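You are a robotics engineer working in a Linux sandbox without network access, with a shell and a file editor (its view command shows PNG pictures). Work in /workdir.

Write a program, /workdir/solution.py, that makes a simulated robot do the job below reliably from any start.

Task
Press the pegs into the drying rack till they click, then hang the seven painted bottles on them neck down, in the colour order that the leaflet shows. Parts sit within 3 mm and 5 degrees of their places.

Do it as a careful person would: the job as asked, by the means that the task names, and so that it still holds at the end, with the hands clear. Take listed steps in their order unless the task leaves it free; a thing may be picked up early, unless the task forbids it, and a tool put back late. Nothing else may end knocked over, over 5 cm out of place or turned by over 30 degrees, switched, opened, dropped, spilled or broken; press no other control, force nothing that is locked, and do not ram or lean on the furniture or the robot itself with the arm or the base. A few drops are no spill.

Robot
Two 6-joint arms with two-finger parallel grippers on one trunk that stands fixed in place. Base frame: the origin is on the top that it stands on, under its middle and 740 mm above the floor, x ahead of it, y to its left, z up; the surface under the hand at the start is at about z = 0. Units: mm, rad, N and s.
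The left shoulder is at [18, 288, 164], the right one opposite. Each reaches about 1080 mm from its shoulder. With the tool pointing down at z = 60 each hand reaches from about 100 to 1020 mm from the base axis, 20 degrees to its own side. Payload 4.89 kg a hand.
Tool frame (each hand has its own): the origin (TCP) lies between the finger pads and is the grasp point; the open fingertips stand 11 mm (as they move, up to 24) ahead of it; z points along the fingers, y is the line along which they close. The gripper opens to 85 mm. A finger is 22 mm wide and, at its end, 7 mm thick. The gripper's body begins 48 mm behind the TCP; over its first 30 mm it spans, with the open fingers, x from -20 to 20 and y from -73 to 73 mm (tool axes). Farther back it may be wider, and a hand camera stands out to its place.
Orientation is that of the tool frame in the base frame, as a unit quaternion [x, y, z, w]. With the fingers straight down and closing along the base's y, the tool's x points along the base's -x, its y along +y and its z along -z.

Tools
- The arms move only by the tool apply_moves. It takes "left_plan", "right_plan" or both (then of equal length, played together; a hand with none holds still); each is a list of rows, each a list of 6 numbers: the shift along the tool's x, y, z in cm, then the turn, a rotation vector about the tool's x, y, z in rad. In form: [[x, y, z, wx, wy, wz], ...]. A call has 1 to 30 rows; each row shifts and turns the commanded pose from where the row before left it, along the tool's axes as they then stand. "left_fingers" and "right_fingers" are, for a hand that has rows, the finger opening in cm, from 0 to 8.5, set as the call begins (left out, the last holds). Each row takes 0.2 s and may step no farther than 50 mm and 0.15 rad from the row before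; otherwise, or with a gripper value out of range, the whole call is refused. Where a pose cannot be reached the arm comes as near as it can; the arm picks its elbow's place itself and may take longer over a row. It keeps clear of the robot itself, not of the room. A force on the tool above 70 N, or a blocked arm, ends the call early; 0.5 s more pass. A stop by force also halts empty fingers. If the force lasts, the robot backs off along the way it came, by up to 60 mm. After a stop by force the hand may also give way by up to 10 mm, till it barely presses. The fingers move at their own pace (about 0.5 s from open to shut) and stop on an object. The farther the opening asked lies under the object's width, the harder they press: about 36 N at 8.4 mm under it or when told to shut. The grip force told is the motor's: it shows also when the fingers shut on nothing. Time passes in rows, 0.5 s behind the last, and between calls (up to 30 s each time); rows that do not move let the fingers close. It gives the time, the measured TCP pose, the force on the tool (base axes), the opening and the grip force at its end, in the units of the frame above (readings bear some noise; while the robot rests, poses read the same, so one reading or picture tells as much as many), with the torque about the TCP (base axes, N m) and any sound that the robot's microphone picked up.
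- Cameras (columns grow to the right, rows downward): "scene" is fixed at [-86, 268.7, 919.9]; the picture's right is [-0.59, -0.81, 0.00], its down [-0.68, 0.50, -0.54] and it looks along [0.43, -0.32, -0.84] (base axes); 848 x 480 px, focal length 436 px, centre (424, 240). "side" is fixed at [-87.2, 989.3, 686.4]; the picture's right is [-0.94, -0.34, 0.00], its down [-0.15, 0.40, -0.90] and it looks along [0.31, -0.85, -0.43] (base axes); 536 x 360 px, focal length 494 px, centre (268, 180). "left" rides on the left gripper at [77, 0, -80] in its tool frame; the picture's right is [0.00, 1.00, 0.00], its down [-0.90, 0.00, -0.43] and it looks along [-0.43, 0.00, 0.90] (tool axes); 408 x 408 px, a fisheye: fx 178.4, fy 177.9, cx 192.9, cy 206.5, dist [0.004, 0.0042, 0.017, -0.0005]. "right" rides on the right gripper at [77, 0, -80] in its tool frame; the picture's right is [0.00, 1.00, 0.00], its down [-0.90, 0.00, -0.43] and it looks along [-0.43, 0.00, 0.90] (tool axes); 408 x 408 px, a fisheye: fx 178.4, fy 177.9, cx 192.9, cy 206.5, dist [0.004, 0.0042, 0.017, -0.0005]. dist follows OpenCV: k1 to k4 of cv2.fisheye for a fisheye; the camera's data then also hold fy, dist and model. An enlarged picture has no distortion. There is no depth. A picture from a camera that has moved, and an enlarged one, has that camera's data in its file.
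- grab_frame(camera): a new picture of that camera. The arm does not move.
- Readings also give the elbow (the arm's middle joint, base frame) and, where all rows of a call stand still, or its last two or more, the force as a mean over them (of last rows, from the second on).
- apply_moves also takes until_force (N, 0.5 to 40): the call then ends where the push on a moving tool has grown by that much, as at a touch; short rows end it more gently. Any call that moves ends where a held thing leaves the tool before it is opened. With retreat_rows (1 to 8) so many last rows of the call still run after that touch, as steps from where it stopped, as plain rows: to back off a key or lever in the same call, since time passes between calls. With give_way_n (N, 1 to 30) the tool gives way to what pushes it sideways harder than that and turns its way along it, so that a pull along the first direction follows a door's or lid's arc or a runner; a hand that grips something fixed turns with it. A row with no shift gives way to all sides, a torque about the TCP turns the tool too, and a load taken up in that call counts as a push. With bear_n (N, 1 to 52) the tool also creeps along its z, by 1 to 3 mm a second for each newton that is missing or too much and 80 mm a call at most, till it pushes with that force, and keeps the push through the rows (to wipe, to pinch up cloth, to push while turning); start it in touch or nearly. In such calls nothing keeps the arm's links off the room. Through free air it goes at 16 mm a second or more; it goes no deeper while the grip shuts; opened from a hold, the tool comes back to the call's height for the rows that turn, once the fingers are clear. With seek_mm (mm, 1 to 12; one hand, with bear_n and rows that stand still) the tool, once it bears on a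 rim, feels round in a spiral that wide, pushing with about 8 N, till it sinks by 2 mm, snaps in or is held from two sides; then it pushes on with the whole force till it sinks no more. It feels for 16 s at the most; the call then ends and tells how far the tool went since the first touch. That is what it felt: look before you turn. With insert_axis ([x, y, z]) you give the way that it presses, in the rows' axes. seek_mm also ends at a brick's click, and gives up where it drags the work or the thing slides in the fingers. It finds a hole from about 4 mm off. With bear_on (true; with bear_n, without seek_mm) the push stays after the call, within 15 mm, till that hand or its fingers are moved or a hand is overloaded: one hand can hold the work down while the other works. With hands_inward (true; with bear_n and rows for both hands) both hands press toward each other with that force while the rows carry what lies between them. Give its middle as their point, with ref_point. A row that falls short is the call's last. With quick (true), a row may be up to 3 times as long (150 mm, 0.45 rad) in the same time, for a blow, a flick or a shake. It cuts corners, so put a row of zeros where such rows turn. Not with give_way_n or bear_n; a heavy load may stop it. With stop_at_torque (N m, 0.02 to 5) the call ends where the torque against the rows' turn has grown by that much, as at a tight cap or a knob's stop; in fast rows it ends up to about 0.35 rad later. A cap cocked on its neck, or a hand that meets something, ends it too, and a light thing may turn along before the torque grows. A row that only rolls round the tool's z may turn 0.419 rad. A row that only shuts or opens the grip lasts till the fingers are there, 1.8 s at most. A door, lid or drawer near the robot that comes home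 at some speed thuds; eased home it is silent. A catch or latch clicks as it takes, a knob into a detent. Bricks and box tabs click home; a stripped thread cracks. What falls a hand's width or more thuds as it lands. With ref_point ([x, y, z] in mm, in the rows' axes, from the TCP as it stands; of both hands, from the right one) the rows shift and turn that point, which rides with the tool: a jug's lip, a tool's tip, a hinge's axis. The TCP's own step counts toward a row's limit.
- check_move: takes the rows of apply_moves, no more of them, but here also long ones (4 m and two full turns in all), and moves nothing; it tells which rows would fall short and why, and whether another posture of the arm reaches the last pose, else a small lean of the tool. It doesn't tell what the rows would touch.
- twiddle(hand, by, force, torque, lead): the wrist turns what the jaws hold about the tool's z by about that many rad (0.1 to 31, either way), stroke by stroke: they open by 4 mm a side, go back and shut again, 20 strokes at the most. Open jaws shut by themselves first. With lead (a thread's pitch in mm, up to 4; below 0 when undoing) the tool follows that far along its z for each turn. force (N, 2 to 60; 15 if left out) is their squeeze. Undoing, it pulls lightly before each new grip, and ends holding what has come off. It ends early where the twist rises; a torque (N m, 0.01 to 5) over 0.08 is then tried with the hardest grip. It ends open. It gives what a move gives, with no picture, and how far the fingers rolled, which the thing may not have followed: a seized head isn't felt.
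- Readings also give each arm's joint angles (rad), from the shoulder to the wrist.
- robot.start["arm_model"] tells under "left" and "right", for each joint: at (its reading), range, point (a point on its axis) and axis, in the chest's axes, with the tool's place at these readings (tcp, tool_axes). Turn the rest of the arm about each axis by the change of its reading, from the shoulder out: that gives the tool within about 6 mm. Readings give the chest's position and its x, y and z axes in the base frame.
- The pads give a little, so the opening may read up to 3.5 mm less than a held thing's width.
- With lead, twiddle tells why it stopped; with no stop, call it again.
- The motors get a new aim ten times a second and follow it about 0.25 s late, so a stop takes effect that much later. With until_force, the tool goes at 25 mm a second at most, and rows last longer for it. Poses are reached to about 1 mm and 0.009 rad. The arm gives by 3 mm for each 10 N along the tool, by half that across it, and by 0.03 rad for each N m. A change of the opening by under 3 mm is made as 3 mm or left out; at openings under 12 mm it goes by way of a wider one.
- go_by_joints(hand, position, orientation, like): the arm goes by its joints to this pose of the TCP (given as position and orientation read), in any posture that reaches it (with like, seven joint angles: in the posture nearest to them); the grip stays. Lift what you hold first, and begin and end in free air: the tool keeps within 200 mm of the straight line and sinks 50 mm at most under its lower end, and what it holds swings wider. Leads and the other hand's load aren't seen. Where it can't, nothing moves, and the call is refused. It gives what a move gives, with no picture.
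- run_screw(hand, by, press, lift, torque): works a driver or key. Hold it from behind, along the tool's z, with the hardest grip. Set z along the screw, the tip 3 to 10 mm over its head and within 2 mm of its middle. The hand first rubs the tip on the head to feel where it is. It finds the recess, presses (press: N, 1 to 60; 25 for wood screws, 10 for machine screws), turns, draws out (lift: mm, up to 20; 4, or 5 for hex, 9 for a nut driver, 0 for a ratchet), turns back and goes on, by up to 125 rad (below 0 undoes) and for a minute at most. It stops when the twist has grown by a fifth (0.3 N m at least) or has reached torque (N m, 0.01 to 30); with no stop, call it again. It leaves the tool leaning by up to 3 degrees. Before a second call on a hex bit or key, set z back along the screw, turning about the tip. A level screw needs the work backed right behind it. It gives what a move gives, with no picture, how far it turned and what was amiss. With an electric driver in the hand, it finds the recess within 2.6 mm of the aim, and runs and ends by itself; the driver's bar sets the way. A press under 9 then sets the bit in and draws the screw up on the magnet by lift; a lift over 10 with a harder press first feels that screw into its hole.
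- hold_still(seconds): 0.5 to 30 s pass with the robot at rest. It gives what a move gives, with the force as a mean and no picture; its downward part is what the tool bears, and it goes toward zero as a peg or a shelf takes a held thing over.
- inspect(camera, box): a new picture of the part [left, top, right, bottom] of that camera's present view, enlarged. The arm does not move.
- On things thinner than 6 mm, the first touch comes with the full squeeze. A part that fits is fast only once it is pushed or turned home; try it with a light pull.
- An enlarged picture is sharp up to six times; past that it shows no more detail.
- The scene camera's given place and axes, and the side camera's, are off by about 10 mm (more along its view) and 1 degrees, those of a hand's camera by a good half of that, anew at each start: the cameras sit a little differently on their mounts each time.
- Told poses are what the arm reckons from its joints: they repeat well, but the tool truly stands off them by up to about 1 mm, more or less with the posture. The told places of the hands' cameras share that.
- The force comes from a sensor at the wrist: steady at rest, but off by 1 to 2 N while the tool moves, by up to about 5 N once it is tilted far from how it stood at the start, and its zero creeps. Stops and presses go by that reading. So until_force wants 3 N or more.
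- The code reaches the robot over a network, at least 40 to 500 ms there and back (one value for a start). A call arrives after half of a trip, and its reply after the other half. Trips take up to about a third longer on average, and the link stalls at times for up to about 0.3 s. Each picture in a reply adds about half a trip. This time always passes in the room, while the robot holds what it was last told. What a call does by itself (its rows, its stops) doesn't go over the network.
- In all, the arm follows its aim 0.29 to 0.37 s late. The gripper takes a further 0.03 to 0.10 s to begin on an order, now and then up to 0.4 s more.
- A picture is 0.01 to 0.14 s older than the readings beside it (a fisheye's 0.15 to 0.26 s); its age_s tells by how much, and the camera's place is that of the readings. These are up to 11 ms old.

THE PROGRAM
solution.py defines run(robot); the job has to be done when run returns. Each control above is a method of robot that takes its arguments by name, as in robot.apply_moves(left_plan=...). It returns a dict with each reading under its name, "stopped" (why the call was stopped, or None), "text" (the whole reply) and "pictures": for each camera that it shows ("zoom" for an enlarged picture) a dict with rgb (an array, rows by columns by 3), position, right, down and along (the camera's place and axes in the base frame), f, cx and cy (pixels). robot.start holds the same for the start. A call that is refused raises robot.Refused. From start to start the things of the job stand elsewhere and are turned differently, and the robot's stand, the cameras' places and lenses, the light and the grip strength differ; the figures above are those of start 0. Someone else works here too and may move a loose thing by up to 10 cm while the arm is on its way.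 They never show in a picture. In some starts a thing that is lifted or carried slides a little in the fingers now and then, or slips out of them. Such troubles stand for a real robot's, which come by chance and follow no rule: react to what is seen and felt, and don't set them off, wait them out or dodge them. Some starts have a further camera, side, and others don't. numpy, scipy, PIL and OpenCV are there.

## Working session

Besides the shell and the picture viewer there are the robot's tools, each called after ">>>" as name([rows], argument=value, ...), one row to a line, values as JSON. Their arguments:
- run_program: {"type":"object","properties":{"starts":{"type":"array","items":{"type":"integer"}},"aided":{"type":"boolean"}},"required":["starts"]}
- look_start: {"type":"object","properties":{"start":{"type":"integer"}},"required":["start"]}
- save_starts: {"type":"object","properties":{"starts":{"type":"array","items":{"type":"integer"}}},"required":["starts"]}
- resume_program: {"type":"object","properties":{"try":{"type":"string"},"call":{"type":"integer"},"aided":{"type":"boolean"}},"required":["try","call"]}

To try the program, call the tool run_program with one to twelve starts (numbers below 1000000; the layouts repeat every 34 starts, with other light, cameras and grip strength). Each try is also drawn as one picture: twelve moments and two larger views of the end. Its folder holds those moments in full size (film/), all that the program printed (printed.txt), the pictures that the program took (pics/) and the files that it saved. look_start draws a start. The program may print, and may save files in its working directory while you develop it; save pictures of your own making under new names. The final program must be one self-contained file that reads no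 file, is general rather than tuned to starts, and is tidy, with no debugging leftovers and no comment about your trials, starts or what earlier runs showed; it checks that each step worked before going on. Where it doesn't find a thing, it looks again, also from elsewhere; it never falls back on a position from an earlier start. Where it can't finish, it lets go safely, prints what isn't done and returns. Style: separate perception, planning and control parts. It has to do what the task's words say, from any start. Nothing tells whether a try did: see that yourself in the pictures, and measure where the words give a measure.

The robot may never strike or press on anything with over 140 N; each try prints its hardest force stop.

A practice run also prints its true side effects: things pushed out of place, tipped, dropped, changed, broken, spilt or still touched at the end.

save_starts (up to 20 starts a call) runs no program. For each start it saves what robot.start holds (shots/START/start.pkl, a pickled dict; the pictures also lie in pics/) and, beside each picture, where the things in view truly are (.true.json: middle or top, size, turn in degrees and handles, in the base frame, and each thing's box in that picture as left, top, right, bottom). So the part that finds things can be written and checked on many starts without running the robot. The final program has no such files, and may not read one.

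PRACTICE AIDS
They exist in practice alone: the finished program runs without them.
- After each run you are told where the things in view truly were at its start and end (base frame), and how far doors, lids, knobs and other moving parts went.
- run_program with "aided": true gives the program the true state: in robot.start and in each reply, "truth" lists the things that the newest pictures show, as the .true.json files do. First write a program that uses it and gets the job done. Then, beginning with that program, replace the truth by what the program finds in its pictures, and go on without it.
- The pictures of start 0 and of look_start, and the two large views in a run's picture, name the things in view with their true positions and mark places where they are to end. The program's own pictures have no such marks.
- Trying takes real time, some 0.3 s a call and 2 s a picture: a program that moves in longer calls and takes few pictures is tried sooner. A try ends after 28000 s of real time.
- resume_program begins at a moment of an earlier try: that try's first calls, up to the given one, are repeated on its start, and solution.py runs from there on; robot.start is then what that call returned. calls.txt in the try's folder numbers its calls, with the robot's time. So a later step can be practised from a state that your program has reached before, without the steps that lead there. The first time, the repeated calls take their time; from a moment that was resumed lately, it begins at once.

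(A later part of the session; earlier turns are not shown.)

```bash
cd /workdir; cat src/d1_plan.py
```

```text
# ======================================================================================
# Planning: the arms' kinematics and bulk, the room, and ways through it
# ======================================================================================

class Arm:
    """Kinematics of one arm. A joint vector holds its six moving joints; arrays of them work too. Pans is the range
    that its first joint is kept to, and failed lists the postures in which a step has not worked."""

    MOVING = [0, 1, 3, 4, 5, 6]

    def __init__(self, model, chest):
        points, axes = np.array(model["point"]), np.array(model["axis"])
        self.base = points[0] + chest
        self.sense = np.sign(axes[0][2])
        self.limits = np.array(model["range"])[self.MOVING]
        inward = self.sense * axes[1]
        self.offsets = (points[[1, 3, 5]] - points[0]) @ inward
        self.pans, self.failed = tuple(self.limits[0]), []
        self.upper = norm(np.cross(points[3] - points[1], inward))
        self.fore = norm(np.cross(points[4] - points[3], inward))
        self.wrist = abs(dot(points[6] - points[5], axes[5]))
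        self.hand = abs(dot(model["tcp"] - points[5], axes[6]))

    def skeleton(self, q):
        """The shoulder's axis, the elbow and wrist in the arm's plane, the wrist link's way, and the tool's pose."""
        q = np.asarray(q, float)
        ahead = heading(self.sense * q[..., 0])
        inward = self.sense * np.cross(Z, ahead)

        def leaning(angle):
            return np.sin(angle)[..., None] * ahead + np.cos(angle)[..., None] * Z

        pitch = q[..., 1] + q[..., 2] - q[..., 3]
        elbow = self.base + self.upper * leaning(q[..., 1])
        wrist = elbow + self.fore * leaning(q[..., 1] + q[..., 2])
        link = leaning(pitch + np.pi / 2)
        z = -leaning(pitch) * np.sin(q[..., 4:5]) + inward * np.cos(q[..., 4:5])
        x = -link * np.cos(q[..., 5:6]) - self.sense * np.cross(z, link) * np.sin(q[..., 5:6])
        tcp = wrist + self.offsets[2] * inward + self.wrist * link + self.hand * z
        return inward, elbow, wrist, link, pose_of(tcp, x, z)

    def pose(self, q):
        return self.skeleton(q)[-1]

    def joints(self, pose):
        """The elbow-up joint angles for a pose of the tool, with NaN where it is out of reach."""
        x, z = pose[..., :3, 0], pose[..., :3, 2]
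        centre = pose[..., :3, 3] - self.hand * z - self.base
        with np.errstate(invalid="ignore"):
            pan = np.arctan2(centre[..., 1], centre[..., 0])
            pan = pan - self.sense * np.arcsin(self.offsets[2] / norm(centre[..., :2]))
            ahead = heading(pan)
            bend = np.arccos(np.clip(self.sense * dot(z, np.cross(Z, ahead)), -1, 1))
            pitch = np.arctan2(-dot(z, ahead), -z[..., 2])
            link = np.cos(pitch)[..., None] * ahead - np.sin(pitch)[..., None] * Z
            wrist = centre - self.wrist * link
            out, up = dot(wrist, ahead), wrist[..., 2]
            elbow = np.arccos((out ** 2 + up ** 2 - self.upper ** 2 - self.fore ** 2) / (2 * self.upper * self.fore))
            lift = np.arctan2(out, up) - np.arctan2(self.fore * np.sin(elbow), self.upper + self.fore * np.cos(elbow))
            roll = np.arctan2(-self.sense * dot(x, np.cross(z, link)), -dot(x, link))
            q = np.stack([self.sense * pan, lift, elbow, lift + elbow - pitch, bend, roll], -1)
            middle = self.limits.mean(1)
            return (q - middle + np.pi) % (2 * np.pi) - np.pi + middle

    def ease(self, q):
        """How far (rad, roughly) a posture is from joint limits and singular postures; below 0 it is of no use."""
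        q = np.asarray(q, float)
        out = (self.upper * np.sin(q[..., 1]) + self.fore * np.sin(q[..., 1] + q[..., 2])
               + self.wrist * np.cos(q[..., 1] + q[..., 2] - q[..., 3]))
        limits = np.minimum(q - self.limits[:, 0], self.limits[:, 1] - q).min(-1) - 0.06
        worst = np.min([limits, q[..., 2] - 0.3, q[..., 4] - 0.3, np.pi - 0.3 - q[..., 4], (out - 90) / 150], 0)
        return np.where((q[..., 0] >= self.pans[0]) & (q[..., 0] <= self.pans[1]), np.nan_to_num(worst, nan=-1.0), -1.0)


MOUNT, UPPER, FORE, WRIST, BODY, FINGER, LOAD = range(7)


def fingertip_reach(gap):
    """How far the fingertips stand ahead of the TCP at that opening."""
    return min(24.0, np.sqrt(57.2 ** 2 - (gap / 2 - 4.5) ** 2) - 32)


def hand_balls(gap, load=None):
    """Balls (x, y, z, radius, group) in the tool's frame that stand for the gripper and what it holds."""
    tip, half = fingertip_reach(gap), gap / 2
    balls = [(0, 0, z, 42, BODY) for z in (-125, -155, -185, -215, -245, -268)]
    balls += [(84, 0, -102, 21, BODY), (55, 0, -117, 11, BODY), (-42, 0, -99, 21, BODY), (-42, 0, -116, 21, BODY)]
    for side in (-1, 1):
        balls += [(0, side * 11, -68, 21, BODY), (0, side * 22, -88, 25, BODY)]
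        knuckle, heel = np.array([half + 20, tip - 56]), np.array([54 + gap / 9, -64 - gap / 4])
        for share in (0, 0.5, 1):
            y, z = knuckle + share * (heel - knuckle)
            balls += [(x, side * y, z, 13, BODY) for x in (-8, 8)]
        balls += [(x, side * (half + 7), tip - 47, 9, BODY) for x in (-7, 7)]
        balls += [(x, side * (half + 3.5), tip - 3.5, 3.6, FINGER) for x in (-7.5, 0, 7.5)]
        balls += [(x, side * (half + 6.5), tip - back, 6.6, FINGER) for x in (-5, 5) for back in (12, 22, 32)]
    if load is not None:
        for height in np.linspace(6, load.shape.length - 6, 9):
            balls.append((*load.point(height), max(load.shape.radius_at(height) + 1, 8), LOAD))
    return np.array(balls, float)


class Bulk:
    """One arm with its hand as a set of balls."""

    FOOT = 4

    def __init__(self, arm, gap, load=None):
        self.arm, self.gap, self.hand = arm, gap, hand_balls(gap, load)
        shoulder, elbow, wrist = arm.offsets
        # Each row: share of the upper arm, of the forearm, mm inward, along the wrist link, up, ahead, radius, group.
        links = [(0, 0, 0, 0, up, 0, radius, MOUNT) for up, radius in ((-150, 78), (-100, 63), (-50, 63), (5, 66))]
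        links += [(0, 0, inward, 0, 0, 0, 62, MOUNT) for inward in np.linspace(50, shoulder + 12, 5)]
        links += [(0, 0, inward, 0, -28, ahead, 44, MOUNT) for inward in shoulder + np.array([-70, -35, -5, 25])
                  for ahead in (-32, 32)]
        links += [(share, 0, shoulder, 0, 0, 0, 58 if share < 0.2 else 51, UPPER) for share in np.linspace(0.1, 0.9, 9)]
        links += [(1, 0, inward, 0, 0, 0, 65, UPPER) for inward in np.linspace(elbow + 15, shoulder + 15, 4)]
        links += [(1, share, elbow, 0, 0, 0, 56 if share < 0.2 else 44, FORE) for share in np.linspace(0.1, 0.9, 9)]
        links += [(1, 1, inward, 0, 0, 0, 46, FORE) for inward in np.linspace(elbow - 20, wrist - 45, 4)]
        links += [(1, 1, wrist, along, 0, 0, 46, WRIST) for along in (-22, 15, 52)]
        self.links = np.array(links, float)
        self.radius = np.r_[self.links[:, 6], self.hand[:, 3]]
        self.group = np.r_[self.links[:, 7], self.hand[:, 4]].astype(int)

    def centres(self, q):
        """The balls' middles, as an array of postures by balls by 3."""
        inward, elbow, wrist, link, pose = self.arm.skeleton(np.atleast_2d(q))
        ways = np.stack([elbow - self.arm.base, wrist - elbow, inward, link, np.broadcast_to(Z, link.shape),
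                         self.arm.sense * np.cross(inward, Z)], 1)
        hand = self.hand[:, :3] @ pose[:, :3, :3].transpose(0, 2, 1) + pose[:, None, :3, 3]
        return np.concatenate([self.arm.base + self.links[:, :6] @ ways, hand], 1)

    def balls(self, q):
        """The balls (x, y, z, radius, group) in one posture."""
        return np.c_[self.centres(q)[0], self.radius, self.group]

    def gap_to(self, q, balls):
        """How near the moving part of the arm comes to these balls in that posture."""
        return ball_gaps(self.centres(q)[0, self.FOOT:], self.radius[self.FOOT:], balls[:, :3], balls[:, 3]).min()


def ball_gaps(centres, radius, others, other_radius):
    """For each ball of the first set, the gap to the nearest ball of the second."""
    squares = dot(centres, centres)[..., None] + dot(others, others)[..., None, :]
    squares = squares - 2 * centres @ np.swapaxes(others, -1, -2)
    return (np.sqrt(np.maximum(squares, 0)) - other_radius).min(-1) - radius


def corner_distance(excess):
    """Signed distance to a box-like solid, from how far a point lies beyond each pair of its faces."""
    return norm(np.maximum(excess, 0)) + np.minimum(excess.max(-1), 0)


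def box_distance(points, pose, half):
    return corner_distance(np.abs((points - pose[:3, 3]) @ pose[:3, :3]) - half)


def part_distance(points, part):
    offset = points - part.foot
    height = offset @ part.axis
    aside = np.sqrt(np.maximum(dot(offset, offset) - height ** 2, 0)) - part.shape.radius_at(height)
    return corner_distance(np.stack([aside, np.abs(height - part.shape.length / 2) - part.shape.length / 2], -1))


TRUNK = np.array([(0, 0, 25, 55), (0, 0, 75, 50), (25, 0, 100, 36), (-60, 0, 105, 52)]
                 + [(62, y, 100, 20) for y in (-15, 0, 15)]
                 + [(-0.31 * up, 0, 110 + up, min(30 + up / 20, 42)) for up in range(0, 800, 35)], float)
CLUTTER_TOP, BOTTLE_TOP = 105.0, 150.0


@dataclass
class Room:
    """What an arm has to keep off besides the table: parts, boxes (pose, half size) and the other arm's balls.
    Caution is a further margin from the robot itself."""

    parts: list
    boxes: list
    other: np.ndarray = None
    floor: float = 0.0
    caution: float = 0.0

    def without(self, *parts):
        return replace(self, parts=[part for part in self.parts if part not in parts])

    def distance(self, points):
        distance = points[..., 2] - self.floor
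        for pose, half in self.boxes:
            distance = np.minimum(distance, box_distance(points, pose, half))
        for part in self.parts:
            near = norm(points - part.middle) < 200
            distance[near] = np.minimum(distance[near], part_distance(points[near], part))
        return distance


# The room that each group of balls is to have around it: in passing, and on the straight last stretch to a part.
PASSING = np.array([3.0, 25, 25, 25, 22, 22, 20])
WORKING = np.array([2.0, 12, 12, 12, 4, 0.5, -1e3])


def ball_slack(bulk, centres, room, margins, target=None):
    """How many mm each ball has to spare beyond its margin, from the known things, over those that may stand about
    unknown, and from the robot itself: an array of postures by these three by balls. Below 0 it is too near.

    The target is a part that the fingers may touch, but not the rest of the hand."""
    radius, group = bulk.radius, bulk.group
    known, unknown, itself = np.full((3,) + centres.shape[:2], 1e3)
    moving, shoulder = group > MOUNT, np.flatnonzero(group == MOUNT)[Bulk.FOOT:]
    known[:, moving] = room.distance(centres[:, moving]) - radius[moving] - margins[group[moving]]
    known[:, shoulder] = Room(room.parts, []).distance(centres[:, shoulder]) - radius[shoulder] - margins[MOUNT]
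    if target is not None:
        body = group == BODY
        known[:, body] = np.minimum(known[:, body], part_distance(centres[:, body], target) - radius[body] + 1)
    high = (group > UPPER) & (group < BODY) if margins is WORKING else group > UPPER
    unknown[:, high] = centres[:, high, 2] - radius[high] - (CLUTTER_TOP if margins is WORKING else BOTTLE_TOP)

    def keep_apart(chosen, others, other_radius):
        gaps = ball_gaps(centres[:, chosen], radius[chosen], others, other_radius) - room.caution
        itself[:, chosen] = np.minimum(itself[:, chosen], gaps)

    inner, fore, outer = group <= UPPER, group == FORE, (group >= WRIST) & (margins[group] > 0)
    keep_apart(outer, centres[:, inner], radius[inner] + 26)
    keep_apart((group >= BODY) & (radius < 40), centres[:, fore], radius[fore] + 10)
    keep_apart((group > MOUNT) & (margins[group] > 0), TRUNK[:, :3], TRUNK[:, 3] + 12)
    keep_apart(outer, centres[0, :Bulk.FOOT] * [1, -1, 1], radius[:Bulk.FOOT] + 42)
    if room.other is not None:
        of_links = room.other[:, 4] < BODY
        keep_apart((group > MOUNT) & (group < BODY), room.other[:, :3], room.other[:, 3] + 42)
        keep_apart((group >= BODY) & (margins[group] > 0), room.other[:, :3],
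                   room.other[:, 3] + np.where(of_links, 42, margins[BODY] + 2))
    return np.stack([known, unknown, itself], 1)


def slack(bulk, q, room, margins, target=None):
    """For each posture, the least that any ball has to spare; a posture of no use gets far less than 0."""
    q = np.atleast_2d(q)
    usable = bulk.arm.ease(q) >= 0
    spare = np.full(len(q), -1e3)
    if usable.any():
        spare[usable] = ball_slack(bulk, bulk.centres(q[usable]), room, margins, target).min((1, 2))
    return spare


def free_pans(bulk, q, parts):
    """How far an arm may pan each way from this posture before its low shoulder comes too near to a part."""
    shoulder, ends = np.flatnonzero(bulk.group == MOUNT)[Bulk.FOOT:], []
    for limit in bulk.arm.limits[0]:
        postures = np.tile(q, (150, 1))
        postures[:, 0] = np.linspace(q[0], limit, 150)
        gaps = (Room(parts, []).distance(bulk.centres(postures)[:, shoulder]) - bulk.radius[shoulder]).min(1)
        blocked = np.r_[gaps[1:] < min(PASSING[MOUNT], gaps[0] - 0.2), True]
        ends.append(postures[np.argmax(blocked), 0] + 0.005 * np.sign(limit))
    return tuple(ends)


def in_shoulders_way(part, arms):
    """Whether a part stands where an arm's low shoulder swings."""
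    return not part.lying and any(norm((part.middle - arm.base)[:2]) < 240 for arm in arms.values())


JOINT_REACH = np.array([700.0, 700, 550, 380, 330, 130])


def travel(a, b):
    """Roughly how far, in mm, the hand moves between two postures."""
    return norm((np.asarray(b) - a) * JOINT_REACH)


def find_way(bulk, start, goal, room, singular_too=False):
    """Postures from start to goal such that the straight joint moves between them are free, or None."""
    arm, random = bulk.arm, np.random.default_rng(0)
    end_centres = bulk.centres([start, goal])
    end_lack = np.minimum(ball_slack(bulk, end_centres, room, PASSING) - 1, 0)
    least_ease = -np.inf if singular_too else min(arm.ease(start), arm.ease(goal), 0) - 0.01

    def free(a, b):
        q = np.linspace(a, b, int(travel(a, b) / 25) + 2)
        if arm.ease(q).min() < least_ease:
            return False
        for offset in range(min(3, len(q))):
            centres = bulk.centres(q[offset::3])
            # A ball that is tight for room at an end of the way may stay so, in the same respect, while it is near that end.
            nearness = np.clip(2 - norm(centres[:, None] - end_centres) / 70, 0, 1)
            if (ball_slack(bulk, centres, room, PASSING) < (end_lack * nearness[:, :, None]).min(1)).any():
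                return False
        return True

    def shortened(way):
        for _ in range(2):
            dense = np.concatenate([np.linspace(a, b, 4)[:-1] for a, b in zip(way, way[1:])] + [way[-1:]])
            way, at = [dense[0]], 0
            while at < len(dense) - 1:
                at = next(i for i in range(len(dense) - 1, at, -1) if i == at + 1 or free(dense[at], dense[i]))
                way.append(dense[at])
            way = way[::-1]
        return way

    def rising(q):
        ways = [[np.array(q)]]
        for above in arm.joints(np.array([shifted(arm.pose(q), up * Z) for up in (60, 120, 180)])):
            if arm.ease(above) < 0 or not free(ways[-1][-1], above):
                break
            ways.append(ways[-1] + [above])
        return ways

    if free(start, goal):
        return [start, goal]
    trees = rising(start), rising(goal)
    for attempt in range(500):
        grown, other = trees[attempt % 2], trees[1 - attempt % 2]
        sample = start + random.random() * (goal - start) + random.normal(0, 0.25 + attempt / 500, 6)
        sample = np.clip(sample, arm.limits[:, 0] + 0.1, arm.limits[:, 1] - 0.1)
        branch = min(grown, key=lambda way: travel(way[-1], sample))
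        sample = branch[-1] + (sample - branch[-1]) * min(1, 400 / travel(branch[-1], sample))
        if free(branch[-1], sample):
            grown.append(branch + [sample])
            meeting = min(other, key=lambda way: travel(way[-1], sample))
            if free(sample, meeting[-1]):
                way = grown[-1] + meeting[::-1]
                return shortened(way[::-1] if attempt % 2 else way)
    return None


def parking_postures(roll):
    """Postures with the hand high up and pointing down, in which an arm may wait. The last one turns the shoulder away
    from the table."""
    ahead = [(pan, -0.3, elbow) for pan in (-0.9, -0.5, -0.2, 0.05, 0.5, 1.0) for elbow in (1.65, 1.2)]
    return np.array([(pan, lift, elbow, lift + elbow, np.pi / 2, roll) for pan, lift, elbow in ahead + [(1.5, -0.6, 1.5)]])


def sight_poses(mount, target, distances, leans, bearings=8, rolls=12):
    """Tool poses whose camera has the target a little above its picture's middle, clear of the fingers.

    A lean is the angle between the line of sight and straight down."""
    sights = np.array([(distance, lean, bearing, roll) for distance in distances for lean in leans
                       for bearing in np.arange(bearings if lean else 1) * 2 * np.pi / bearings
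                       for roll in np.arange(rolls) * 2 * np.pi / rolls])
    distance, lean, bearing, roll = sights.T
    line = np.sin(lean)[:, None] * heading(bearing) - np.cos(lean)[:, None] * Z
    cameras = pose_of(target - distance[:, None] * line, heading(roll), line)
    return cameras @ pose_from_vector([0, 0, 0, -0.2, 0, 0]) @ np.linalg.inv(mount), line
```

```bash
cd /workdir; cat src/h_handler.py src/j_job.py
```

```text
class Handler:
    """The steps of the work, each with a check that it has worked."""

    TOUCH, PRESS = 6.0, 50.0
    SIGHTING, PROUD = 46.0, 6.0

    def __init__(self, rig, mover, scout, bench):
        self.rig, self.mover, self.scout, self.bench = rig, mover, scout, bench

    def close_on(self, hand, pose, part, width, beyond=0.0):
        """Feel forward to the pose or so far beyond it, shut the fingers and make sure that they hold the part."""
        rig, start = self.rig, self.rig.aim[hand]
        stopped = rig.feel(hand, backed_off(pose, -beyond), self.TOUCH)
        opening, short = rig.gap(hand), norm(rig.pose(hand)[:3, 3] - pose[:3, 3])
        if not stopped or short < 4 + beyond:
            if -5 < rig.set_gap(hand, 0) - width < 5:
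                return
            stopped = f"the fingers shut to {rig.gap(hand):.0f} mm"
            rig.set_gap(hand, opening)
        rig.slide(hand, start, rest=0)
        raise Moved(f"the {hand} hand missed the {part}: {stopped}")

    def let_go(self, hand, play):
        """Open the fingers by that much each and back the hand off."""
        rig = self.rig
        rig.load[hand] = None
        rig.set_gap(hand, rig.gap(hand) + 2 * play + 1)
        self.mover.check(rig.slide(hand, backed_off(rig.aim[hand], BACK_OFF), 160))

    def take(self, part, reach):
        """Look at a loose part once more from just above it, grip it and lift it."""
        rig, hand, load = self.rig, reach.hand, reach.grip.load
        self.mover.go(hand, reach.clear, np.linspace(rig.arms[hand].joints(reach.pose), reach.raised, 4), reach.opening, load)
        seen = self.scout.confirm(hand, part)
        pose = nearest_holding_pose(reach.pose, part.moved(np.linalg.inv(reach.pose)), seen)
        self.mover.check(rig.slide(hand, backed_off(pose, BACK_OFF - 15), gap=reach.opening, rest=0))
        self.close_on(hand, pose, part, reach.grip.width, 8 * part.fallen_peg)
        self.bench.loose.remove(part)
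        rig.load[hand] = replace(load, colour=part.colour)
        self.mover.check(rig.slide(hand, shifted(rig.aim[hand], reach.lift), 150))
        if part.lying:
            self.scout.measure_load(hand)

    def roll_free(self, bottle):
        """Roll a bottle that lies where no grip has room a little way into the open, if a hand can."""
        rig, mover, room = self.rig, self.mover, self.mover.room().without(bottle)
        options = [(hand, *way) for hand in HANDS for way in rolling_strokes(rig.arms[hand], bottle, room)]
        if options:
            hand, _, clear, start, stroke = min(options, key=lambda option: option[1])
            mover.go(hand, clear, [rig.arms[hand].joints(start)], gap=0)
            start = shifted(start, self.scout.confirm(hand, bottle).middle - bottle.middle)
            mover.check(rig.slide(hand, backed_off(start, 15), gap=0, rest=0))
            if not rig.feel(hand, start, self.TOUCH):
                rig.feel(hand, shifted(start, stroke), 12)
            mover.check(rig.slide(hand, backed_off(rig.aim[hand], BACK_OFF), 60))

    def pass_on(self, giver, grip, bound_for):
        """Give the load to the other hand, which takes it with that grip and is then bound for that posture."""
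        rig, mover, taker = self.rig, self.mover, other_hand(giver)
        opening = grip.width + 2 * PASSING_PLAY
        found = meetings(rig.bulk(giver), rig.load[giver], Bulk(rig.arms[taker], opening), grip,
                         (rig.joints(giver), bound_for), mover.room())
        for meeting in itertools.islice(found, 4):
            mover.go(giver, meeting.giving, [meeting.leaving])
            if mover.travel(taker, meeting.clear, [meeting.taking], opening):
                break
            rig.arms[taker].failed.append(meeting.clear)
        else:
            raise Blocked("the hands find no place to meet")
        self.scout.measure_load(giver, helper=taker)
        part = rig.held(giver)
        pose = nearest_holding_pose(rig.arms[taker].pose(meeting.taking), grip.load, part)
        mover.check(rig.slide(taker, backed_off(pose, BACK_OFF - 15), gap=opening, rest=0))
        self.close_on(taker, pose, part, grip.width)
        rig.load[taker] = replace(grip.load, colour=part.colour)
        self.let_go(giver, 10)

    def carry_to(self, hand, goal, plays):
        """Carry the load to high above the goal, in a posture from which the hand can go straight down to it."""
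        rig, mover = self.rig, self.mover
        height = np.clip(-dot(rig.load[hand].foot, rig.load[hand].axis), 10, goal.shape.length - 10)
        options = reaches(hand, rig.arms[hand], goal, [Grip(rig.load[hand], height, 0)], plays, mover.room())
        if not options:
            raise Blocked(f"the {hand} hand has no room to put the {goal} in its place")
        reach = min(options, key=lambda reach: reach.cost + 0.15 * travel(rig.joints(hand), reach.raised))
        mover.go(hand, reach.raised, [rig.arms[hand].joints(reach.pose)])

    def line_up(self, hand, index, goal, entry):
        """Bring the load to just over the entry's height, in line with its place as one camera sees both: the hand's
        own or, where the load is in its way, the other hand's. Returns the pose that has the load at its goal."""
        rig, mover, helper = self.rig, self.mover, None
        self.carry_to(hand, goal, MOUNTING_PLAYS)
        if self.scout.sees_end_on(hand):
            helper = self.scout.post_helper(hand)
            self.carry_to(hand, goal, MOUNTING_PLAYS)
        rise, off = entry - min(goal.foot[2], goal.end[2]), np.zeros(3)
        for _ in range(4):
            over = replace(goal, foot=goal.foot + off + (rise + self.SIGHTING) * Z)
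            mover.check(rig.slide(hand, nearest_holding_pose(rig.aim[hand], rig.load[hand], over), rest=2))
            self.scout.measure_load(hand, helper)
            off = self.scout.sight_place(hand, index, helper)
            held = rig.held(hand)
            if max(norm((point - goal.foot - off)[:2]) for point in (held.foot, held.end)) < 2.5:
                break
        seat = nearest_holding_pose(rig.aim[hand], rig.load[hand], replace(goal, foot=goal.foot + off))
        mover.check(rig.slide(hand, shifted(seat, (rise + 10) * Z), rest=0))
        return seat

    def withdraw(self, hand, hover):
        """Take a load that has not gone in straight up to the height of that pose."""
        rig = self.rig
        self.mover.check(rig.slide(hand, shifted(rig.aim[hand], -rig.height_over(hand, hover) * Z), rest=0))

    def stick_in(self, hand, seat):
        """Lower a peg into the hole under it, and tell whether it went in. Where it lands on the rim, try just beside."""
        rig, hover, weight = self.rig, self.rig.aim[hand], self.rig.weigh(hand)
        for aside in [0 * X, *(2.2 * heading(np.radians([0, 180, 60, 240, 120, 300])))]:
            if aside.any():
                self.mover.check(rig.slide(hand, shifted(seat, aside + rig.height_over(hand, seat) * Z), rest=0))
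            rig.feel(hand, shifted(seat, aside), 8, step=2.5)
            self.mover.check()
            if rig.height_over(hand, seat) < HOLE_DEPTH - 6:
                return True
            # A peg that has slid in the fingers also stops early, but then the hole holds it back.
            stop = rig.aim[hand]
            self.mover.check(rig.slide(hand, shifted(stop, 5 * Z), 25, rest=0))
            if rig.weigh(hand) > weight + 1.5:
                rig.feel(hand, stop, 12)
                return True
        self.withdraw(hand, hover)
        return False

    def plant_peg(self, hand, index):
        """Stick the held peg into a hole of the rack, deep enough to stand there."""
        goal = self.bench.seated_peg(index)
        if not self.stick_in(hand, self.line_up(hand, index, goal, RACK_SIZE[2])):
            raise Trouble(f"the {goal} does not go into its hole")
        self.bench.pegs[index] = replace(goal, foot=goal.foot + self.PROUD * Z)
        self.let_go(hand, 4)

    def press_peg(self, index):
        """Press a peg that stands in its hole home with the shut fingertips."""
        rig, mover, peg, goal = self.rig, self.mover, self.bench.pegs[index], self.bench.seated_peg(index)
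        options = [(cost + travel(rig.joints(hand), q), hand, q) for hand in HANDS
                   for cost, q in press_postures(rig.arms[hand], peg, rig.aim[hand][:3, 0], mover.room().without(peg))]
        if not options:
            raise Blocked(f"no hand has room to press the {peg}")
        _, hand, q = min(options, key=lambda option: option[0])
        mover.go(hand, q, gap=0)
        over, tips = rig.arms[hand].pose(q), fingertip_reach(0)
        for seconds, silent in ((1.6, 0.5), (3.0, 2.0)):
            mover.check(rig.slide(hand, backed_off(over, 8 - PRESS_HOVER), gap=0, rest=0))
            if not rig.feel(hand, backed_off(over, -PRESS_HOVER - self.PROUD - 6), 4):
                mover.check(rig.slide(hand, over))
                del self.bench.pegs[index]
                self.bench.doubtful.add(index)
                raise Moved(f"the {peg} is not felt in its hole")
            clicked = rig.press(hand, self.PRESS, seconds)
            proud = place(rig.pose(hand), tips * Z)[2] - goal.end[2]
            mover.check(rig.slide(hand, over))
            if -6 < proud < (2.0 if clicked else silent):
                self.bench.pegs[index] = goal
                return self.bench.clicked.add(index)
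        raise Trouble(f"the {peg} does not click home")

    def hang_bottle(self, hand, index):
        """Lower the held bottle over a peg till the peg bears it, and let go."""
        rig, goal = self.rig, self.bench.hung_bottle(index)
        seat = self.line_up(hand, index, goal, self.bench.pegs[index].end[2])
        hover = rig.aim[hand]
        touched = rig.feel(hand, shifted(seat, -8 * Z), 4, step=5)
        self.mover.check()
        if not touched or rig.height_over(hand, seat) > 10:
            self.withdraw(hand, hover)
            raise Trouble(f"the {goal} does not go over its peg")
        self.bench.bottles[index] = goal
        self.let_go(hand, 4)

    def rests(self, hand):
        """Where the load could be put down as it hangs in the hand: in a free slot of the holder, or on a clear spot of
        the table."""
        bench, load, room = self.bench, self.rig.load[hand], self.mover.room()
        slots = [slot for slot in bench.slots if load.shape in PEGS and not load.lying and room.distance(slot[None] + 100 * Z) > 10]
        spots = level_grid(40, 0.0).reshape(-1, 3)
        spots = spots[(spots[:, 0] > 150) & (spots[:, 0] < 400) & (spots[:, 1] < bench.rack[1, 3])]
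        spots = spots[replace(room, floor=-100).distance(spots + 20 * Z) > 75]
        axes = heading(np.arange(4) * np.pi / 2) if load.lying else [-np.sign(load.axis[2]) * Z]
        height = load.shape.radius if load.lying else load.shape.length / 2
        for spot in slots + sorted(spots, key=lambda spot: norm(spot - self.rig.held(hand).middle))[:30]:
            for axis in axes:
                yield replace(load, foot=spot + height * Z - load.shape.length / 2 * axis, axis=axis)

    def set_down(self, hand):
        """Put the load down safely and let go."""
        rig, mover, load = self.rig, self.mover, self.rig.load[hand]
        for goal in self.rests(hand):
            try:
                self.carry_to(hand, goal, MOUNTING_PLAYS)
            except Blocked:
                continue
            seat = nearest_holding_pose(rig.aim[hand], load, goal)
            mover.check(rig.slide(hand, shifted(seat, 60 * Z), rest=0))
            if load.shape in PEGS and not load.lying:
                if not self.stick_in(hand, seat):
                    continue
            else:
                rig.feel(hand, shifted(seat, -8 * Z), 4)
                mover.check()
            self.bench.loose.append(rig.held(hand))
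            return self.let_go(hand, 6)
        raise Blocked(f"there is no clear spot for the {load}")


# ======================================================================================
# The job
# ======================================================================================

class Job:
    """Does the steps in the leaflet's order, and gets over what goes wrong on the way."""

    PATIENCE = 24

    def __init__(self, robot):
        self.rig, self.bench = Rig(robot), Bench()
        self.mover = Mover(self.rig, self.bench)
        self.scout = Scout(self.rig, self.mover, self.bench)
        self.handler = Handler(self.rig, self.mover, self.scout, self.bench)
        self.stale, self.rehung = False, Counter()

    def holders(self):
        return [hand for hand in HANDS if self.rig.load[hand] is not None]

    def goals(self):
        """By place, what is to go into the rack next: first all pegs, the long ones ahead, then the bottles."""
        bench, places = self.bench, range(len(HOLES))
        return ({index: bench.seated_peg(index) for index in places if index not in bench.pegs}
                or {index: bench.hung_bottle(index) for index in places if index not in bench.bottles})

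    def next_errand(self):
        """A place and an errand for it. What stands in a shoulder's way is taken first, and put there last; an arm
        works close to the robot itself only where nothing else is left to do."""
        rig, bench, options = self.rig, self.bench, []
        for (index, goal), caution in itertools.product(self.goals().items(), (0, -10, -20)):
            parts = [part for part in bench.loose if (part.shape, part.colour) == (goal.shape, goal.colour)]
            clears = any(in_shoulders_way(part, rig.arms) for part in parts)
            options.append(((in_shoulders_way(goal, rig.arms), -caution, not clears), index, goal, parts, caution))
        for _, index, goal, parts, caution in sorted(options, key=lambda option: option[0]):
            errand = choose_errand(goal, parts, rig.arms, {hand: rig.joints(hand) for hand in HANDS}, self.mover.room(), caution)
            if errand:
                return index, errand
        for arm in rig.arms.values():
            arm.failed.clear()
        for part in [part for option in options for part in option[3] if part.lying and part.shape in BOTTLES][:1]:
            self.handler.roll_free(part)
        raise Lacking("no part that is wanted next is in reach")

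    def deliver(self, index, errand):
        """Get the held part into its place; if that keeps failing, set it down."""
        handler, mount, patience = self.handler, errand.mount, self.PATIENCE / 2
        while patience > 0:
            try:
                if self.rig.load[mount.hand] is None:
                    handler.pass_on(errand.pick.hand, mount.grip, mount.raised)
                return (handler.plant_peg if errand.part.shape in PEGS else handler.hang_bottle)(mount.hand, index)
            except Trouble as trouble:
                if not self.holders():
                    self.bench.doubtful.add(index)
                    raise
                print(f"Trying again: {trouble}.")
                patience -= trouble.weight
                if not isinstance(trouble, Blocked):
                    self.clear_hands()
                    self.scout.look_at_rack()
        raise Trouble(f"the {errand.part} does not get to its place")

    def take_stock(self):
        """After a mishap: see whether a part has ended up in its place, and find the loose ones afresh."""
        bench = self.bench
        self.clear_hands()
        views = self.scout.look_at_rack()
        for index in bench.doubtful:
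            if index not in bench.pegs:
                for peg in standing_pegs(views, bench.seated_peg(index).foot[None]):
                    bench.pegs[index] = replace(peg, shape=PEG_FOR[index], foot=peg.foot + self.handler.PROUD * Z)
            elif index in bench.clicked and index not in bench.bottles and self.scout.hanging_at(views, index):
                bench.bottles[index] = bench.hung_bottle(index)
        bench.doubtful.clear()
        self.scout.search()
        self.stale = False

    def check_bottles(self):
        """Tell whether every bottle is seen to hang right. One that does not is to be hung anew."""
        bench, views = self.bench, self.scout.look_at_rack()
        if not views:
            raise Blocked("no camera gets a sight of the rack")
        hanging = {index: self.scout.hanging_at(views, index) for index in bench.bottles}
        for index, seen in hanging.items():
            if seen is None:
                del bench.bottles[index]
                bench.doubtful.add(index)
                self.stale = True
        for index, seen in () if self.stale else hanging.items():
            goal = bench.hung_bottle(index)
            if not self.rehung[index] and (norm((seen.middle - goal.middle)[:2]) > 2.6 or angle_between(seen.axis, goal.axis) > 0.08):
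                self.rehung[index] += 1
                bench.loose.append(seen)
                del bench.bottles[index]
                bench.doubtful.add(index)
                break
        return len(bench.bottles) == len(HOLES)

    def advance(self):
        """Do the next step. Tells whether the job is done."""
        bench = self.bench
        for hand in self.holders():
            self.handler.set_down(hand)
        if self.stale:
            self.take_stock()
        self.mover.limit_pans()
        for index in bench.pegs.keys() - bench.clicked:
            self.handler.press_peg(index)
        if not self.goals():
            return self.check_bottles()
        index, errand = self.next_errand()
        self.handler.take(errand.part, errand.pick)
        self.mover.limit_pans()
        self.deliver(index, errand)
        return False

    def work(self):
        """Go on step by step. Setbacks wear the patience down, and each further part in its place restores it."""
        self.scout.survey()
        patience, most = self.PATIENCE, 0
        while patience > 0:
            try:
                if self.advance():
                    return
            except Trouble as trouble:
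                print(f"Setback: {trouble}.")
                self.stale |= isinstance(trouble, (Dropped, Moved))
                patience -= trouble.weight
            done = len(self.bench.clicked) + len(self.bench.bottles)
            if done > most:
                patience, most = self.PATIENCE, done
        raise Trouble("there were too many setbacks in a row")

    def clear_hands(self):
        for hand in HANDS:
            self.mover.rise(hand, 330)

    def wind_up(self):
        """Set down what is still held, take the hands away, and tell what is not done."""
        try:
            for hand in self.holders():
                self.handler.set_down(hand)
            self.clear_hands()
        except Trouble as trouble:
            print(f"The hands are not clear: {trouble}.")
        undone = [f"the {shape.name} for place {index + 1} is not pressed home"
                  for index, shape in enumerate(PEG_FOR) if index not in self.bench.clicked]
        undone += [f"the {shape.name} for place {index + 1} is not hung"
                   for index, shape in enumerate(BOTTLE_FOR) if index not in self.bench.bottles]
        print("Not done: " + "; ".join(undone) + "." if undone else "All pegs are pressed home and all bottles hang.")


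def run(robot):
    job = Job(robot)
    try:
        job.work()
    except Exception as error:
        print(f"Stopping: {error}.")
    job.wind_up()
```

```bash
cd /workdir; cat src/d2_grips.py src/d3_choice.py; grep -n "" runs/023_start2064/out.txt | sed -n '1,200p' | tail -90 | cut -c1-200 | head -60
```

```text
# ======================================================================================
# Planning: grips, and how the hands get at a part and pass it on
# ======================================================================================

@dataclass(frozen=True)
class Grip:
    """A way to hold a part: the part in the tool's frame, the height at which the pads meet it, and a cost."""

    load: Part
    height: float
    cost: float

    @property
    def width(self):
        return 2 * self.load.shape.radius_at(self.height)


def grips(shape, height, depth, tilts, cost=0.0):
    """Grips with that height of the part so far ahead of the TCP. A tilt is the angle from the tool's z to the
    part's axis; each further one costs more."""
    made = []
    for rank, tilt in enumerate(np.radians(tilts)):
        for side in (1, -1)[:2 if abs(np.sin(tilt)) > 0.01 else 1]:
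            axis = np.array([side * np.sin(tilt), 0, np.cos(tilt)])
            made.append(Grip(Part(shape, depth * Z - height * axis, axis), height, cost + 250 * rank))
    return made


def end_grips(shape):
    """Grips at the top of a peg or the neck of a bottle."""
    if shape in PEGS:
        return grips(shape, shape.length - 22, 2, (180, 165, 150, 135))
    return grips(shape, shape.length - 9, 12 if shape is MINI else 8, (180, 165, 150, 135))


def slanting_grips(shape):
    """Grips at a bottle's base that serve, at a pinch, both to pick it up where it lies and to hang it."""
    return grips(shape, 16, 8, (50,), 900)


def side_grips(shape):
    """Grips for a part that lies; most leave the end free by which it is mounted."""
    if shape in PEGS:
        return [grip for height, cost in ((45, 0), (70, 100), (20, 200)) for grip in grips(shape, height, 19.5, (90,), cost)]
    return (grips(shape, 0.46 * shape.length, 7, (110, 90, 130, 78))
            + grips(shape, shape.length - 10, 12, (110, 90, 130), 400) + grips(shape, shape.length - 10, 19, (90,), 900)
            + slanting_grips(shape))


def mounting_grips(shape):
    """Grips with which a part is put into the rack or on its peg."""
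    return end_grips(shape) if shape in PEGS else grips(shape, 16, 5, (0, 15, 30)) + slanting_grips(shape)


def picking_grips(part):
    if part.lying:
        return side_grips(part.shape)
    return end_grips(part.shape) if part.axis[2] > 0 else mounting_grips(part.shape)


def holding_poses(load, foot, axis, count):
    """Tool poses, spread around the axis, that have the load there. The first one closes level. Takes arrays too."""
    level = np.cross(Z, axis)
    level = unit(np.where(norm(level)[..., None] < 0.05, Y - axis[..., 1:2] * axis, level))
    turns = (np.arange(count) * 2 * np.pi / count).reshape((count,) + (1,) * np.ndim(axis))
    frames = pose_of(foot, np.cos(turns) * level + np.sin(turns) * np.cross(axis, level), axis)
    return frames @ np.linalg.inv(pose_of(load.foot, Y, load.axis))


def nearest_holding_pose(pose, load, part):
    """The tool pose that has the load where the part is, turned as little as can be from the given pose."""
    turn = Rotation.align_vectors(part.axis, pose[:3, :3] @ load.axis)[0].as_matrix() @ pose[:3, :3]
    return pose_of(part.foot - turn @ load.foot, turn[:, 0], turn[:, 2])


def backed_off(pose, distance):
    return shifted(pose, -distance * pose[..., :3, 2])


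def slack_along(bulk, stops, room, target=None):
    """The slack of straight moves, given as an array of stops by moves of tool poses, and the postures at the stops."""
    q = bulk.arm.joints(np.array(stops))
    spare = np.where((bulk.arm.ease(q) >= 0).all(0) & (np.abs(np.diff(q, axis=0)) < 0.6).all((0, 2)), 1e3, -1e3)
    for postures in q:
        free = spare >= 0
        spare[free] = np.minimum(spare[free], slack(bulk, postures[free], room, WORKING, target))
    return spare, q


def strain(arm, q):
    """A cost for nearness to joint limits, to singular postures and to those that have failed."""
    return 1500 * np.maximum(0.35 - arm.ease(q), 0) + sum(1500 * np.exp(-(travel(q, bad) / 130) ** 2) for bad in arm.failed)


@dataclass
class Reach:
    """How a hand gets at a place: its pose there, the lift that takes the part away, and the arm's postures when
    backed off empty and when raised laden."""

    hand: str
    grip: Grip
    opening: float
    pose: np.ndarray
    lift: np.ndarray
    clear: np.ndarray
    raised: np.ndarray
    cost: float


BACK_OFF, CARRY_HEIGHT = 75.0, 220.0


def lift_for(part, arm, room):
    """The move that lifts a part to the carrying height. For one that lies close to the trunk or to the arm's own foot
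    it slants away from there, where there is room."""
    lift = (CARRY_HEIGHT - min(part.foot[2], part.end[2])) * Z
    away = min(part.middle * [1, 1, 0], (part.middle - arm.base) * [1, 1, 0], key=norm)
    slanted = lift + 0.25 * lift[2] * unit(away)
    swept = part.point(np.linspace(0, part.shape.length, 6)) + np.linspace(0.2, 1, 9)[:, None, None] * slanted
    return slanted if part.lying and norm(away) < 190 and room.distance(swept).min() > part.shape.radius + 4 else lift


def reaches(hand, arm, part, choices, plays, room):
    """The free reaches for a part with these grips. A play tells how far each finger stands off the part; the
    first one that has room is used."""
    found, lift = [], lift_for(part, arm, room)
    if part.lying:
        room = replace(room, floor=min(part.foot[2], part.end[2]) - part.shape.radius)
    # For a fallen peg the fingertips feel their way right down to what it lies on, so the room is judged a little higher.
    raised = 2.5 * Z * part.fallen_peg
    for grip in choices:
        poses = holding_poses(grip.load, part.foot, part.axis, 36 if part.lying else 24)
        poses = poses[(poses[:, 2, 2] < -0.5) & (np.abs(poses[:, 2, 1]) < 0.55)]
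        spare, up = slack_along(Bulk(arm, grip.width, grip.load),
                                [shifted(poses, raised + share * lift) for share in (0, 0.15, 0.4, 0.7, 1)], room)
        poses, up = poses[spare >= 0], up[:, spare >= 0]
        for rank, (one, two) in enumerate(plays):
            aside = shifted(poses, poses[:, :3, 1] * (one - two) / 2)
            opening = grip.width + one + two
            stops = [backed_off(shifted(aside, raised), share * BACK_OFF) for share in (0, 0.2, 0.5, 1)]
            spare, back = slack_along(Bulk(arm, opening), stops, room, part)
            cost = (grip.cost + 120 * rank + 45 * np.maximum(8 - spare, 0) + strain(arm, np.r_[up, back]).max(0)
                    + 900 * np.abs(poses[:, 2, 1]) * part.lying)
            found += [Reach(hand, grip, opening, aside[i], lift, back[-1, i], up[-1, i], cost[i])
                      for i in np.flatnonzero(spare >= 0)]
            poses, up = poses[spare < 3], up[:, spare < 3]
    return found


def plays_for(part):
    """How far the two fingers may stand off a loose part as they come, the best first."""
    if part.shape in PEGS:
        return (9, 9), (5, 5)
    return ((15, 15), (9, 9), (5, 5)) + (((7, 1), (1, 7)) if part.lying else ())


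MOUNTING_PLAYS = ((4, 4),)
PASSING_PLAY = 9.0


PRESS_HOVER = 30.0


def press_postures(arm, peg, roll, room):
    """Costs and postures from which the shut fingertips come straight down on a peg; roll is the tool's present x."""
    turns = np.arctan2(roll[1], roll[0]) + np.arange(12) * np.pi / 6
    for lean in (0.0, 0.15):
        downs = np.array([np.sin(lean) * heading(turn) - np.cos(lean) * Z for turn in turns[::2 if lean else 12]])
        poses = backed_off(pose_of(peg.end, heading(turns)[:, None], downs).reshape(-1, 4, 4), fingertip_reach(0))
        spare, q = slack_along(Bulk(arm, 0), [backed_off(poses, PRESS_HOVER), backed_off(poses, -15)], room)
        if (spare >= 0).any():
            return [(5000 * lean + strain(arm, q[0, i]), q[0, i]) for i in np.flatnonzero(spare >= 0)]
    return []


def rolling_strokes(arm, bottle, room):
    """Ways in which the shut fingertips can roll a lying bottle into the open, from just behind it to over its top:
    for each a cost, the posture backed off from its start, the pose at its start and the stroke."""
    found, shape = [], bottle.shape
    heights = np.linspace(0.1, 0.9, 5) * shape.length
    choices = itertools.product((0, 0.25, 0.5, 0.7), (0, -0.4, 0.4, -0.8, 0.8), np.arange(8) * np.pi / 4)
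    lean, tilt, turn = np.array(list(choices)).T[..., None]
    for way in np.outer((1, -1), unit(np.cross(Z, bottle.axis))):
        openness = (replace(room, floor=-100).distance(bottle.point(heights) + 25 * way) - shape.radius_at(heights)).min()
        ahead = np.cos(lean) * way - np.sin(lean) * Z
        down = np.sin(tilt) * bottle.axis - np.cos(tilt) * (np.sin(lean) * way + np.cos(lean) * Z)
        edge = bottle.point(0.4 * shape.length) + (shape.radius + 2) * (0.5 * Z - 0.87 * way)
        tips = edge - (11 * np.abs(np.cos(turn)) + 7 * np.abs(np.sin(turn))) * ahead
        starts = backed_off(pose_of(tips, np.cos(turn) * ahead + np.sin(turn) * np.cross(down, ahead), down), fingertip_reach(0))
        stroke = shape.radius * (2 * way + 0.45 * Z)
        ends = shifted(starts, stroke)
        spare, q = slack_along(Bulk(arm, 0), [backed_off(starts, BACK_OFF), starts, ends, backed_off(ends, BACK_OFF)], room)
        cost = strain(arm, q).max(0) + 45 * np.maximum(8 - spare, 0) + 400 * np.abs(tilt[:, 0]) - 20 * openness
        found += [(cost[i], q[0, i], starts[i], stroke) for i in np.flatnonzero((spare >= 0) & (openness > 3))]
    return found


@dataclass
class Meeting:
    """Postures for passing a part on: the giver's and the taker's, each at the part and backed off from it."""

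    giving: np.ndarray
    leaving: np.ndarray
    taking: np.ndarray
    clear: np.ndarray


def sphere_points(count):
    index = np.arange(count) + 0.5
    height = 1 - 2 * index / count
    return heading(2.39996 * index) * np.sqrt(1 - height ** 2)[:, None] + height[:, None] * Z


def meetings(giver, load, taker, grip, near, room):
    """Yields meetings of two hands, the handiest first. Giver and taker are their bulks; near holds a posture for
    each that it comes from or goes on to."""
    middles = np.array(list(itertools.product((300, 380, 460), (-240, -120, 0, 120, 240), (330, 400, 480))), float)
    middles, axes = (a.reshape(-1, 3) for a in np.broadcast_arrays(middles[:, None], sphere_points(90)))
    feet = middles - axes * load.shape.length / 2
    costs, poses = [], []
    for bulk, held, posture in zip((giver, taker), (load, grip.load), near):
        poses.append(holding_poses(held, feet, axes, 12))
        q = bulk.arm.joints(poses[-1])
        high = backed_off(poses[-1], bulk.arm.hand + 40)[..., 2, 3] > 200
        cost = 0.5 * travel(posture, q) + 2 * strain(bulk.arm, q) + 0.7 * middles[:, 2]
        costs.append(np.where(high & (bulk.arm.ease(q) > 0.05), cost, np.inf))
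    total, emptied = costs[0].min(0) + costs[1].min(0), Bulk(giver.arm, giver.gap + PASSING_PLAY)
    for index in np.argsort(total)[:min(150, np.isfinite(total).sum())]:
        part = Part(load.shape, feet[index], axes[index])
        ways = np.array([[backed_off(one[:, index], share * BACK_OFF) for share in (0, 0.5, 1)] for one in poses])
        giving, taking = giver.arm.joints(ways[0]), taker.arm.joints(ways[1])
        free = [np.isfinite(cost[:, index]) & np.all([slack(bulk, stop, room, PASSING) >= 0 for stop in q[::2]], 0)
                for cost, bulk, q in zip(costs, (giver, taker), (giving, taking))]
        for i in sorted(np.flatnonzero(free[0]), key=lambda i: costs[0][i, index])[:4 if free[1].any() else 0]:
            spare, _ = slack_along(taker, ways[1], replace(room, other=emptied.balls(giving[0, i])), part)
            cost = np.where(free[1] & (spare >= 0), costs[1][:, index] + 40 * np.maximum(8 - spare, 0), np.inf)
            k = np.argmin(cost)
            if np.isfinite(cost[k]):
                beside = replace(room, other=taker.balls(taking[0, k]))
                if slack_along(emptied, ways[0][:, [i]], beside)[0][0] >= 0:
                    yield Meeting(giving[0, i], giving[-1, i], taking[0, k], taking[-1, k])
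                    break


@dataclass
class Errand:
    """How a loose part gets to its place in the rack: the reach that takes it and the one that mounts it."""

    part: Part
    pick: Reach
    mount: Reach


def choose_errand(goal, parts, arms, postures, room, caution):
    """The handiest errand that brings one of these parts to the goal, or None. The caution holds for picking it up."""

    def options(part, choices, plays, room):
        best = {}
        for hand, way_round in itertools.product(HANDS, [part, part.reversed()] if part.fallen_peg else [part]):
            for reach in reaches(hand, arms[hand], way_round, choices, plays, room.without(part)):
                reach.cost += 0.15 * travel(postures[hand], reach.clear)
                best[hand, reach.grip] = min(reach, best.get((hand, reach.grip), reach), key=lambda one: one.cost)
        return best.values()

    emptied = room.without(*[part for part in parts if overlap(part, goal)])
    mounts, errands, hopeless = options(goal, mounting_grips(goal.shape), MOUNTING_PLAYS, emptied), [], set()
    for part in parts if mounts else []:
        picks = options(part, picking_grips(part), plays_for(part), replace(room, caution=caution))
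        for pick, mount in itertools.product(picks, mounts):
            direct = np.allclose(pick.grip.load.foot, mount.grip.load.foot)
            if direct == (pick.hand == mount.hand) and (direct or abs(pick.grip.height - mount.grip.height) > 25):
                errands.append(Errand(part, pick, mount))
    for errand in sorted(errands, key=lambda one: (not in_shoulders_way(one.part, arms), one.pick.cost + one.mount.cost)):
        pick, mount = errand.pick, errand.mount
        if pick.hand == mount.hand:
            return errand
        kind = (pick.hand, *pick.grip.load.foot.round(), *mount.grip.load.foot.round())
        if kind not in hopeless:
            giver = Bulk(arms[pick.hand], pick.grip.width, pick.grip.load)
            taker = Bulk(arms[mount.hand], mount.grip.width + 2 * PASSING_PLAY)
            if next(meetings(giver, pick.grip.load, taker, mount.grip, (pick.raised, mount.raised), room), None):
                return errand
            hopeless.add(kind)
    return None
30:260 sight_place (None,) c0.78/1.0 [-0.6  1.5 -0. ]
31:263 weigh -0.5
32:266 feel short [0.5 0.8 4.5] F [-0.1 -0.9 -0.9] rot [ 3.5 -1.2 -1.9]
33:275 feel short [-0.1  0.5  9.6] F [ 0.7 -0.9  1.1] rot [-3.3  3.  -0. ]
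34:277 press True z 141.5 F [ 0.5 -0.4 35.5]
35:279 next_errand ==== 4 short peg [ 459. -483.   80.] right 113 [ 0.  0. -1.] > right [ 0.  0. -1.]
36:285 confirm c0.83/1.0 [-4.1  1.4  0. ] err [-1.5  0.8 -0.5] tilt 0.2/0
37:302 fit_load 1 c0.84/0.8 foot [-1.7  1.1 -0.7] end [-1.3  0.8 -0.7] err [-1.6 -0.3  1.1] tilt 0.1/0
38:302 sight_place (None,) c0.74/1.0 [-1.   2.1 -0. ]
39:306 weigh -0.2
40:309 feel short [-0.1  0.8  5.8] F [ 0.7 -0.2  0.1] rot [1.2 1.3 0. ]
41:317 feel short [ 0.4  0.4 10.5] F [ 1.  -0.1  1.2] rot [-0.8 -1.8 -8.9]
42:319 press True z 141.5 F [ 0.4 -0.8 35.4]
43:322 next_errand ==== 5 short peg [ 459. -525.   80.] right 113 [ 0.  0. -1.] > right [ 0.  0. -1.]
44:327 confirm c0.83/1.0 [-5.1  2.   0. ] err [-2.4  0.3 -0.5] tilt 0.2/0
45:344 fit_load 1 c0.87/0.8 foot [-0.5  1.7 -1. ] end [-1.1  1.2 -1. ] err [-1.7  1.  -0.1] tilt 0.3/0
46:344 sight_place (None,) c0.74/1.0 [-0.3  1.8  0. ]
47:348 weigh -0.1
48:351 feel short [0.2 0.  4.2] F [ 1.3  1.  -2.4] rot [ 4.3  4.8 -0. ]
49:359 feel short [-0.3  0.4  9.5] F [ 1.2 -0.6  0.4] rot [-1.7  1.   0. ]
50:361 press True z 141.6 F [ 0.4 -0.4 35.5]
51:364 next_errand ==== 6 short peg [ 459. -651.   80.] right 113 [ 0.  0. -1.] > right [ 0.  0. -1.]
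52:369 confirm c0.80/1.0 [-4.6  2.3 -0.1] err [-1.5  0.7 -0.6] tilt 0.1/0
53:386 fit_load 1 c0.86/0.8 foot [-0.3  1.9 -0.3] end [-0.5  1.3 -0.3] err [-1.   0.3  0.2] tilt 0.2/0
54:386 sight_place (None,) c0.74/1.0 [ 0.   2.4 -0. ]
55:390 weigh -0.4
56:393 feel short [-0.4  0.6  4.9] F [ 1.1  0.5 -1.2] rot [ 3.8  0.9 -0. ]
57:401 feel short [ 0.2  0.5 10. ] F [ 0.5 -0.4  0.9] rot [-0.4  2.8 -0. ]
58:404 press True z 141.7 F [ 0.1 -0.7 35.8]
59:406 next_errand ==== 3 pink mini bottle [ 272. -473.   59.] right 91 [ 0.3  0.  -1. ] > left [0. 0. 1.]
60:412 confirm c0.86/1.0 [-5.   1.   0.5] err [-0.6  0.6  0.5] tilt 0.2/0
61:438 fit_load 2 c0.48/1.8 foot [0.1 0.9 0.5] end [0.1 0.9 0.5] err [-0.9 -0.2 -0.5] tilt 120.3/120
62:456 fit_load 1 c0.70/1.0 foot [-2.9 -0.4 -1.1] end [-3.4 -0.5 -1.1] err [1.5 0.9 0.4] tilt 179.2/180
63:456 sight_place (None,) c0.83/1.0 [-1.1 -0.6  0. ]
64:458 fit_load 1 c0.76/1.0 foot [-0.4 -0.3  0.3] end [-0.1 -0.2  0.3] err [ 2.1  0.5 -0.3] tilt 179.5/179
65:458 sight_place (None,) c0.81/1.0 [-0.9 -0.5 -0. ]
66:466 feel short [-0.7  0.6  8.4] F [-0.5  0.5  0.5] rot [-4.8  2.5 -0. ]
67:470 next_errand ==== 5 blue mini bottle [ 260. -388.   59.] right 91 [ 0.3  0.  -1. ] > left [0. 0. 1.]
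68:480 confirm c0.84/1.0 [-5.  -0.1  0.5] err [-1.2  0.5  0.6] tilt 0.1/0
69:507 fit_load 2 c0.60/1.7 foot [-1.3  0.5  1.2] end [-1.3  0.5  1.2] err [-0.9 -0.   0.3] tilt 132.8/133
70:Trying again: there is no free way for the left arm.
71:519 would_reach NO left [1.09, 0.48, 1.52, 2.0, 1.57, -1.01]
72:519 would_reach NO left [1.09, 0.48, 1.52, 2.0, 1.57, -1.01]
73:519 would_reach NO left [1.09, 0.48, 1.52, 2.0, 1.57, -1.01]
74:519 would_reach NO left [1.09, 0.48, 1.52, 2.0, 1.57, -1.01]
75:Trying again: there is no free way for the left arm.
76:Trying again: there is no free way for the left arm.
77:Trying again: there is no free way for the left arm.
78:Trying again: there is no free way for the left arm.
79:519 would_reach NO left [1.09, 0.48, 1.52, 2.0, 1.57, -1.79]
80:519 would_reach NO left [1.09, 0.48, 1.52, 2.0, 1.57, -1.79]
81:519 would_reach NO left [1.09, 0.48, 1.52, 2.0, 1.57, -1.79]
82:519 would_reach NO left [1.09, 0.48, 1.52, 2.0, 1.57, -1.79]
83:Trying again: there is no free way for the left arm.
84:Trying again: there is no free way for the left arm.
85:Trying again: there is no free way for the left arm.
86:Trying again: there is no free way for the left arm.
87:519 would_reach NO left [1.09, 0.48, 1.52, 2.0, 1.57, -0.75]
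88:519 would_reach NO left [1.09, 0.48, 1.52, 2.0, 1.57, -0.75]
89:519 would_reach NO left [1.09, 0.48, 1.52, 2.0, 1.57, -0.75]
```

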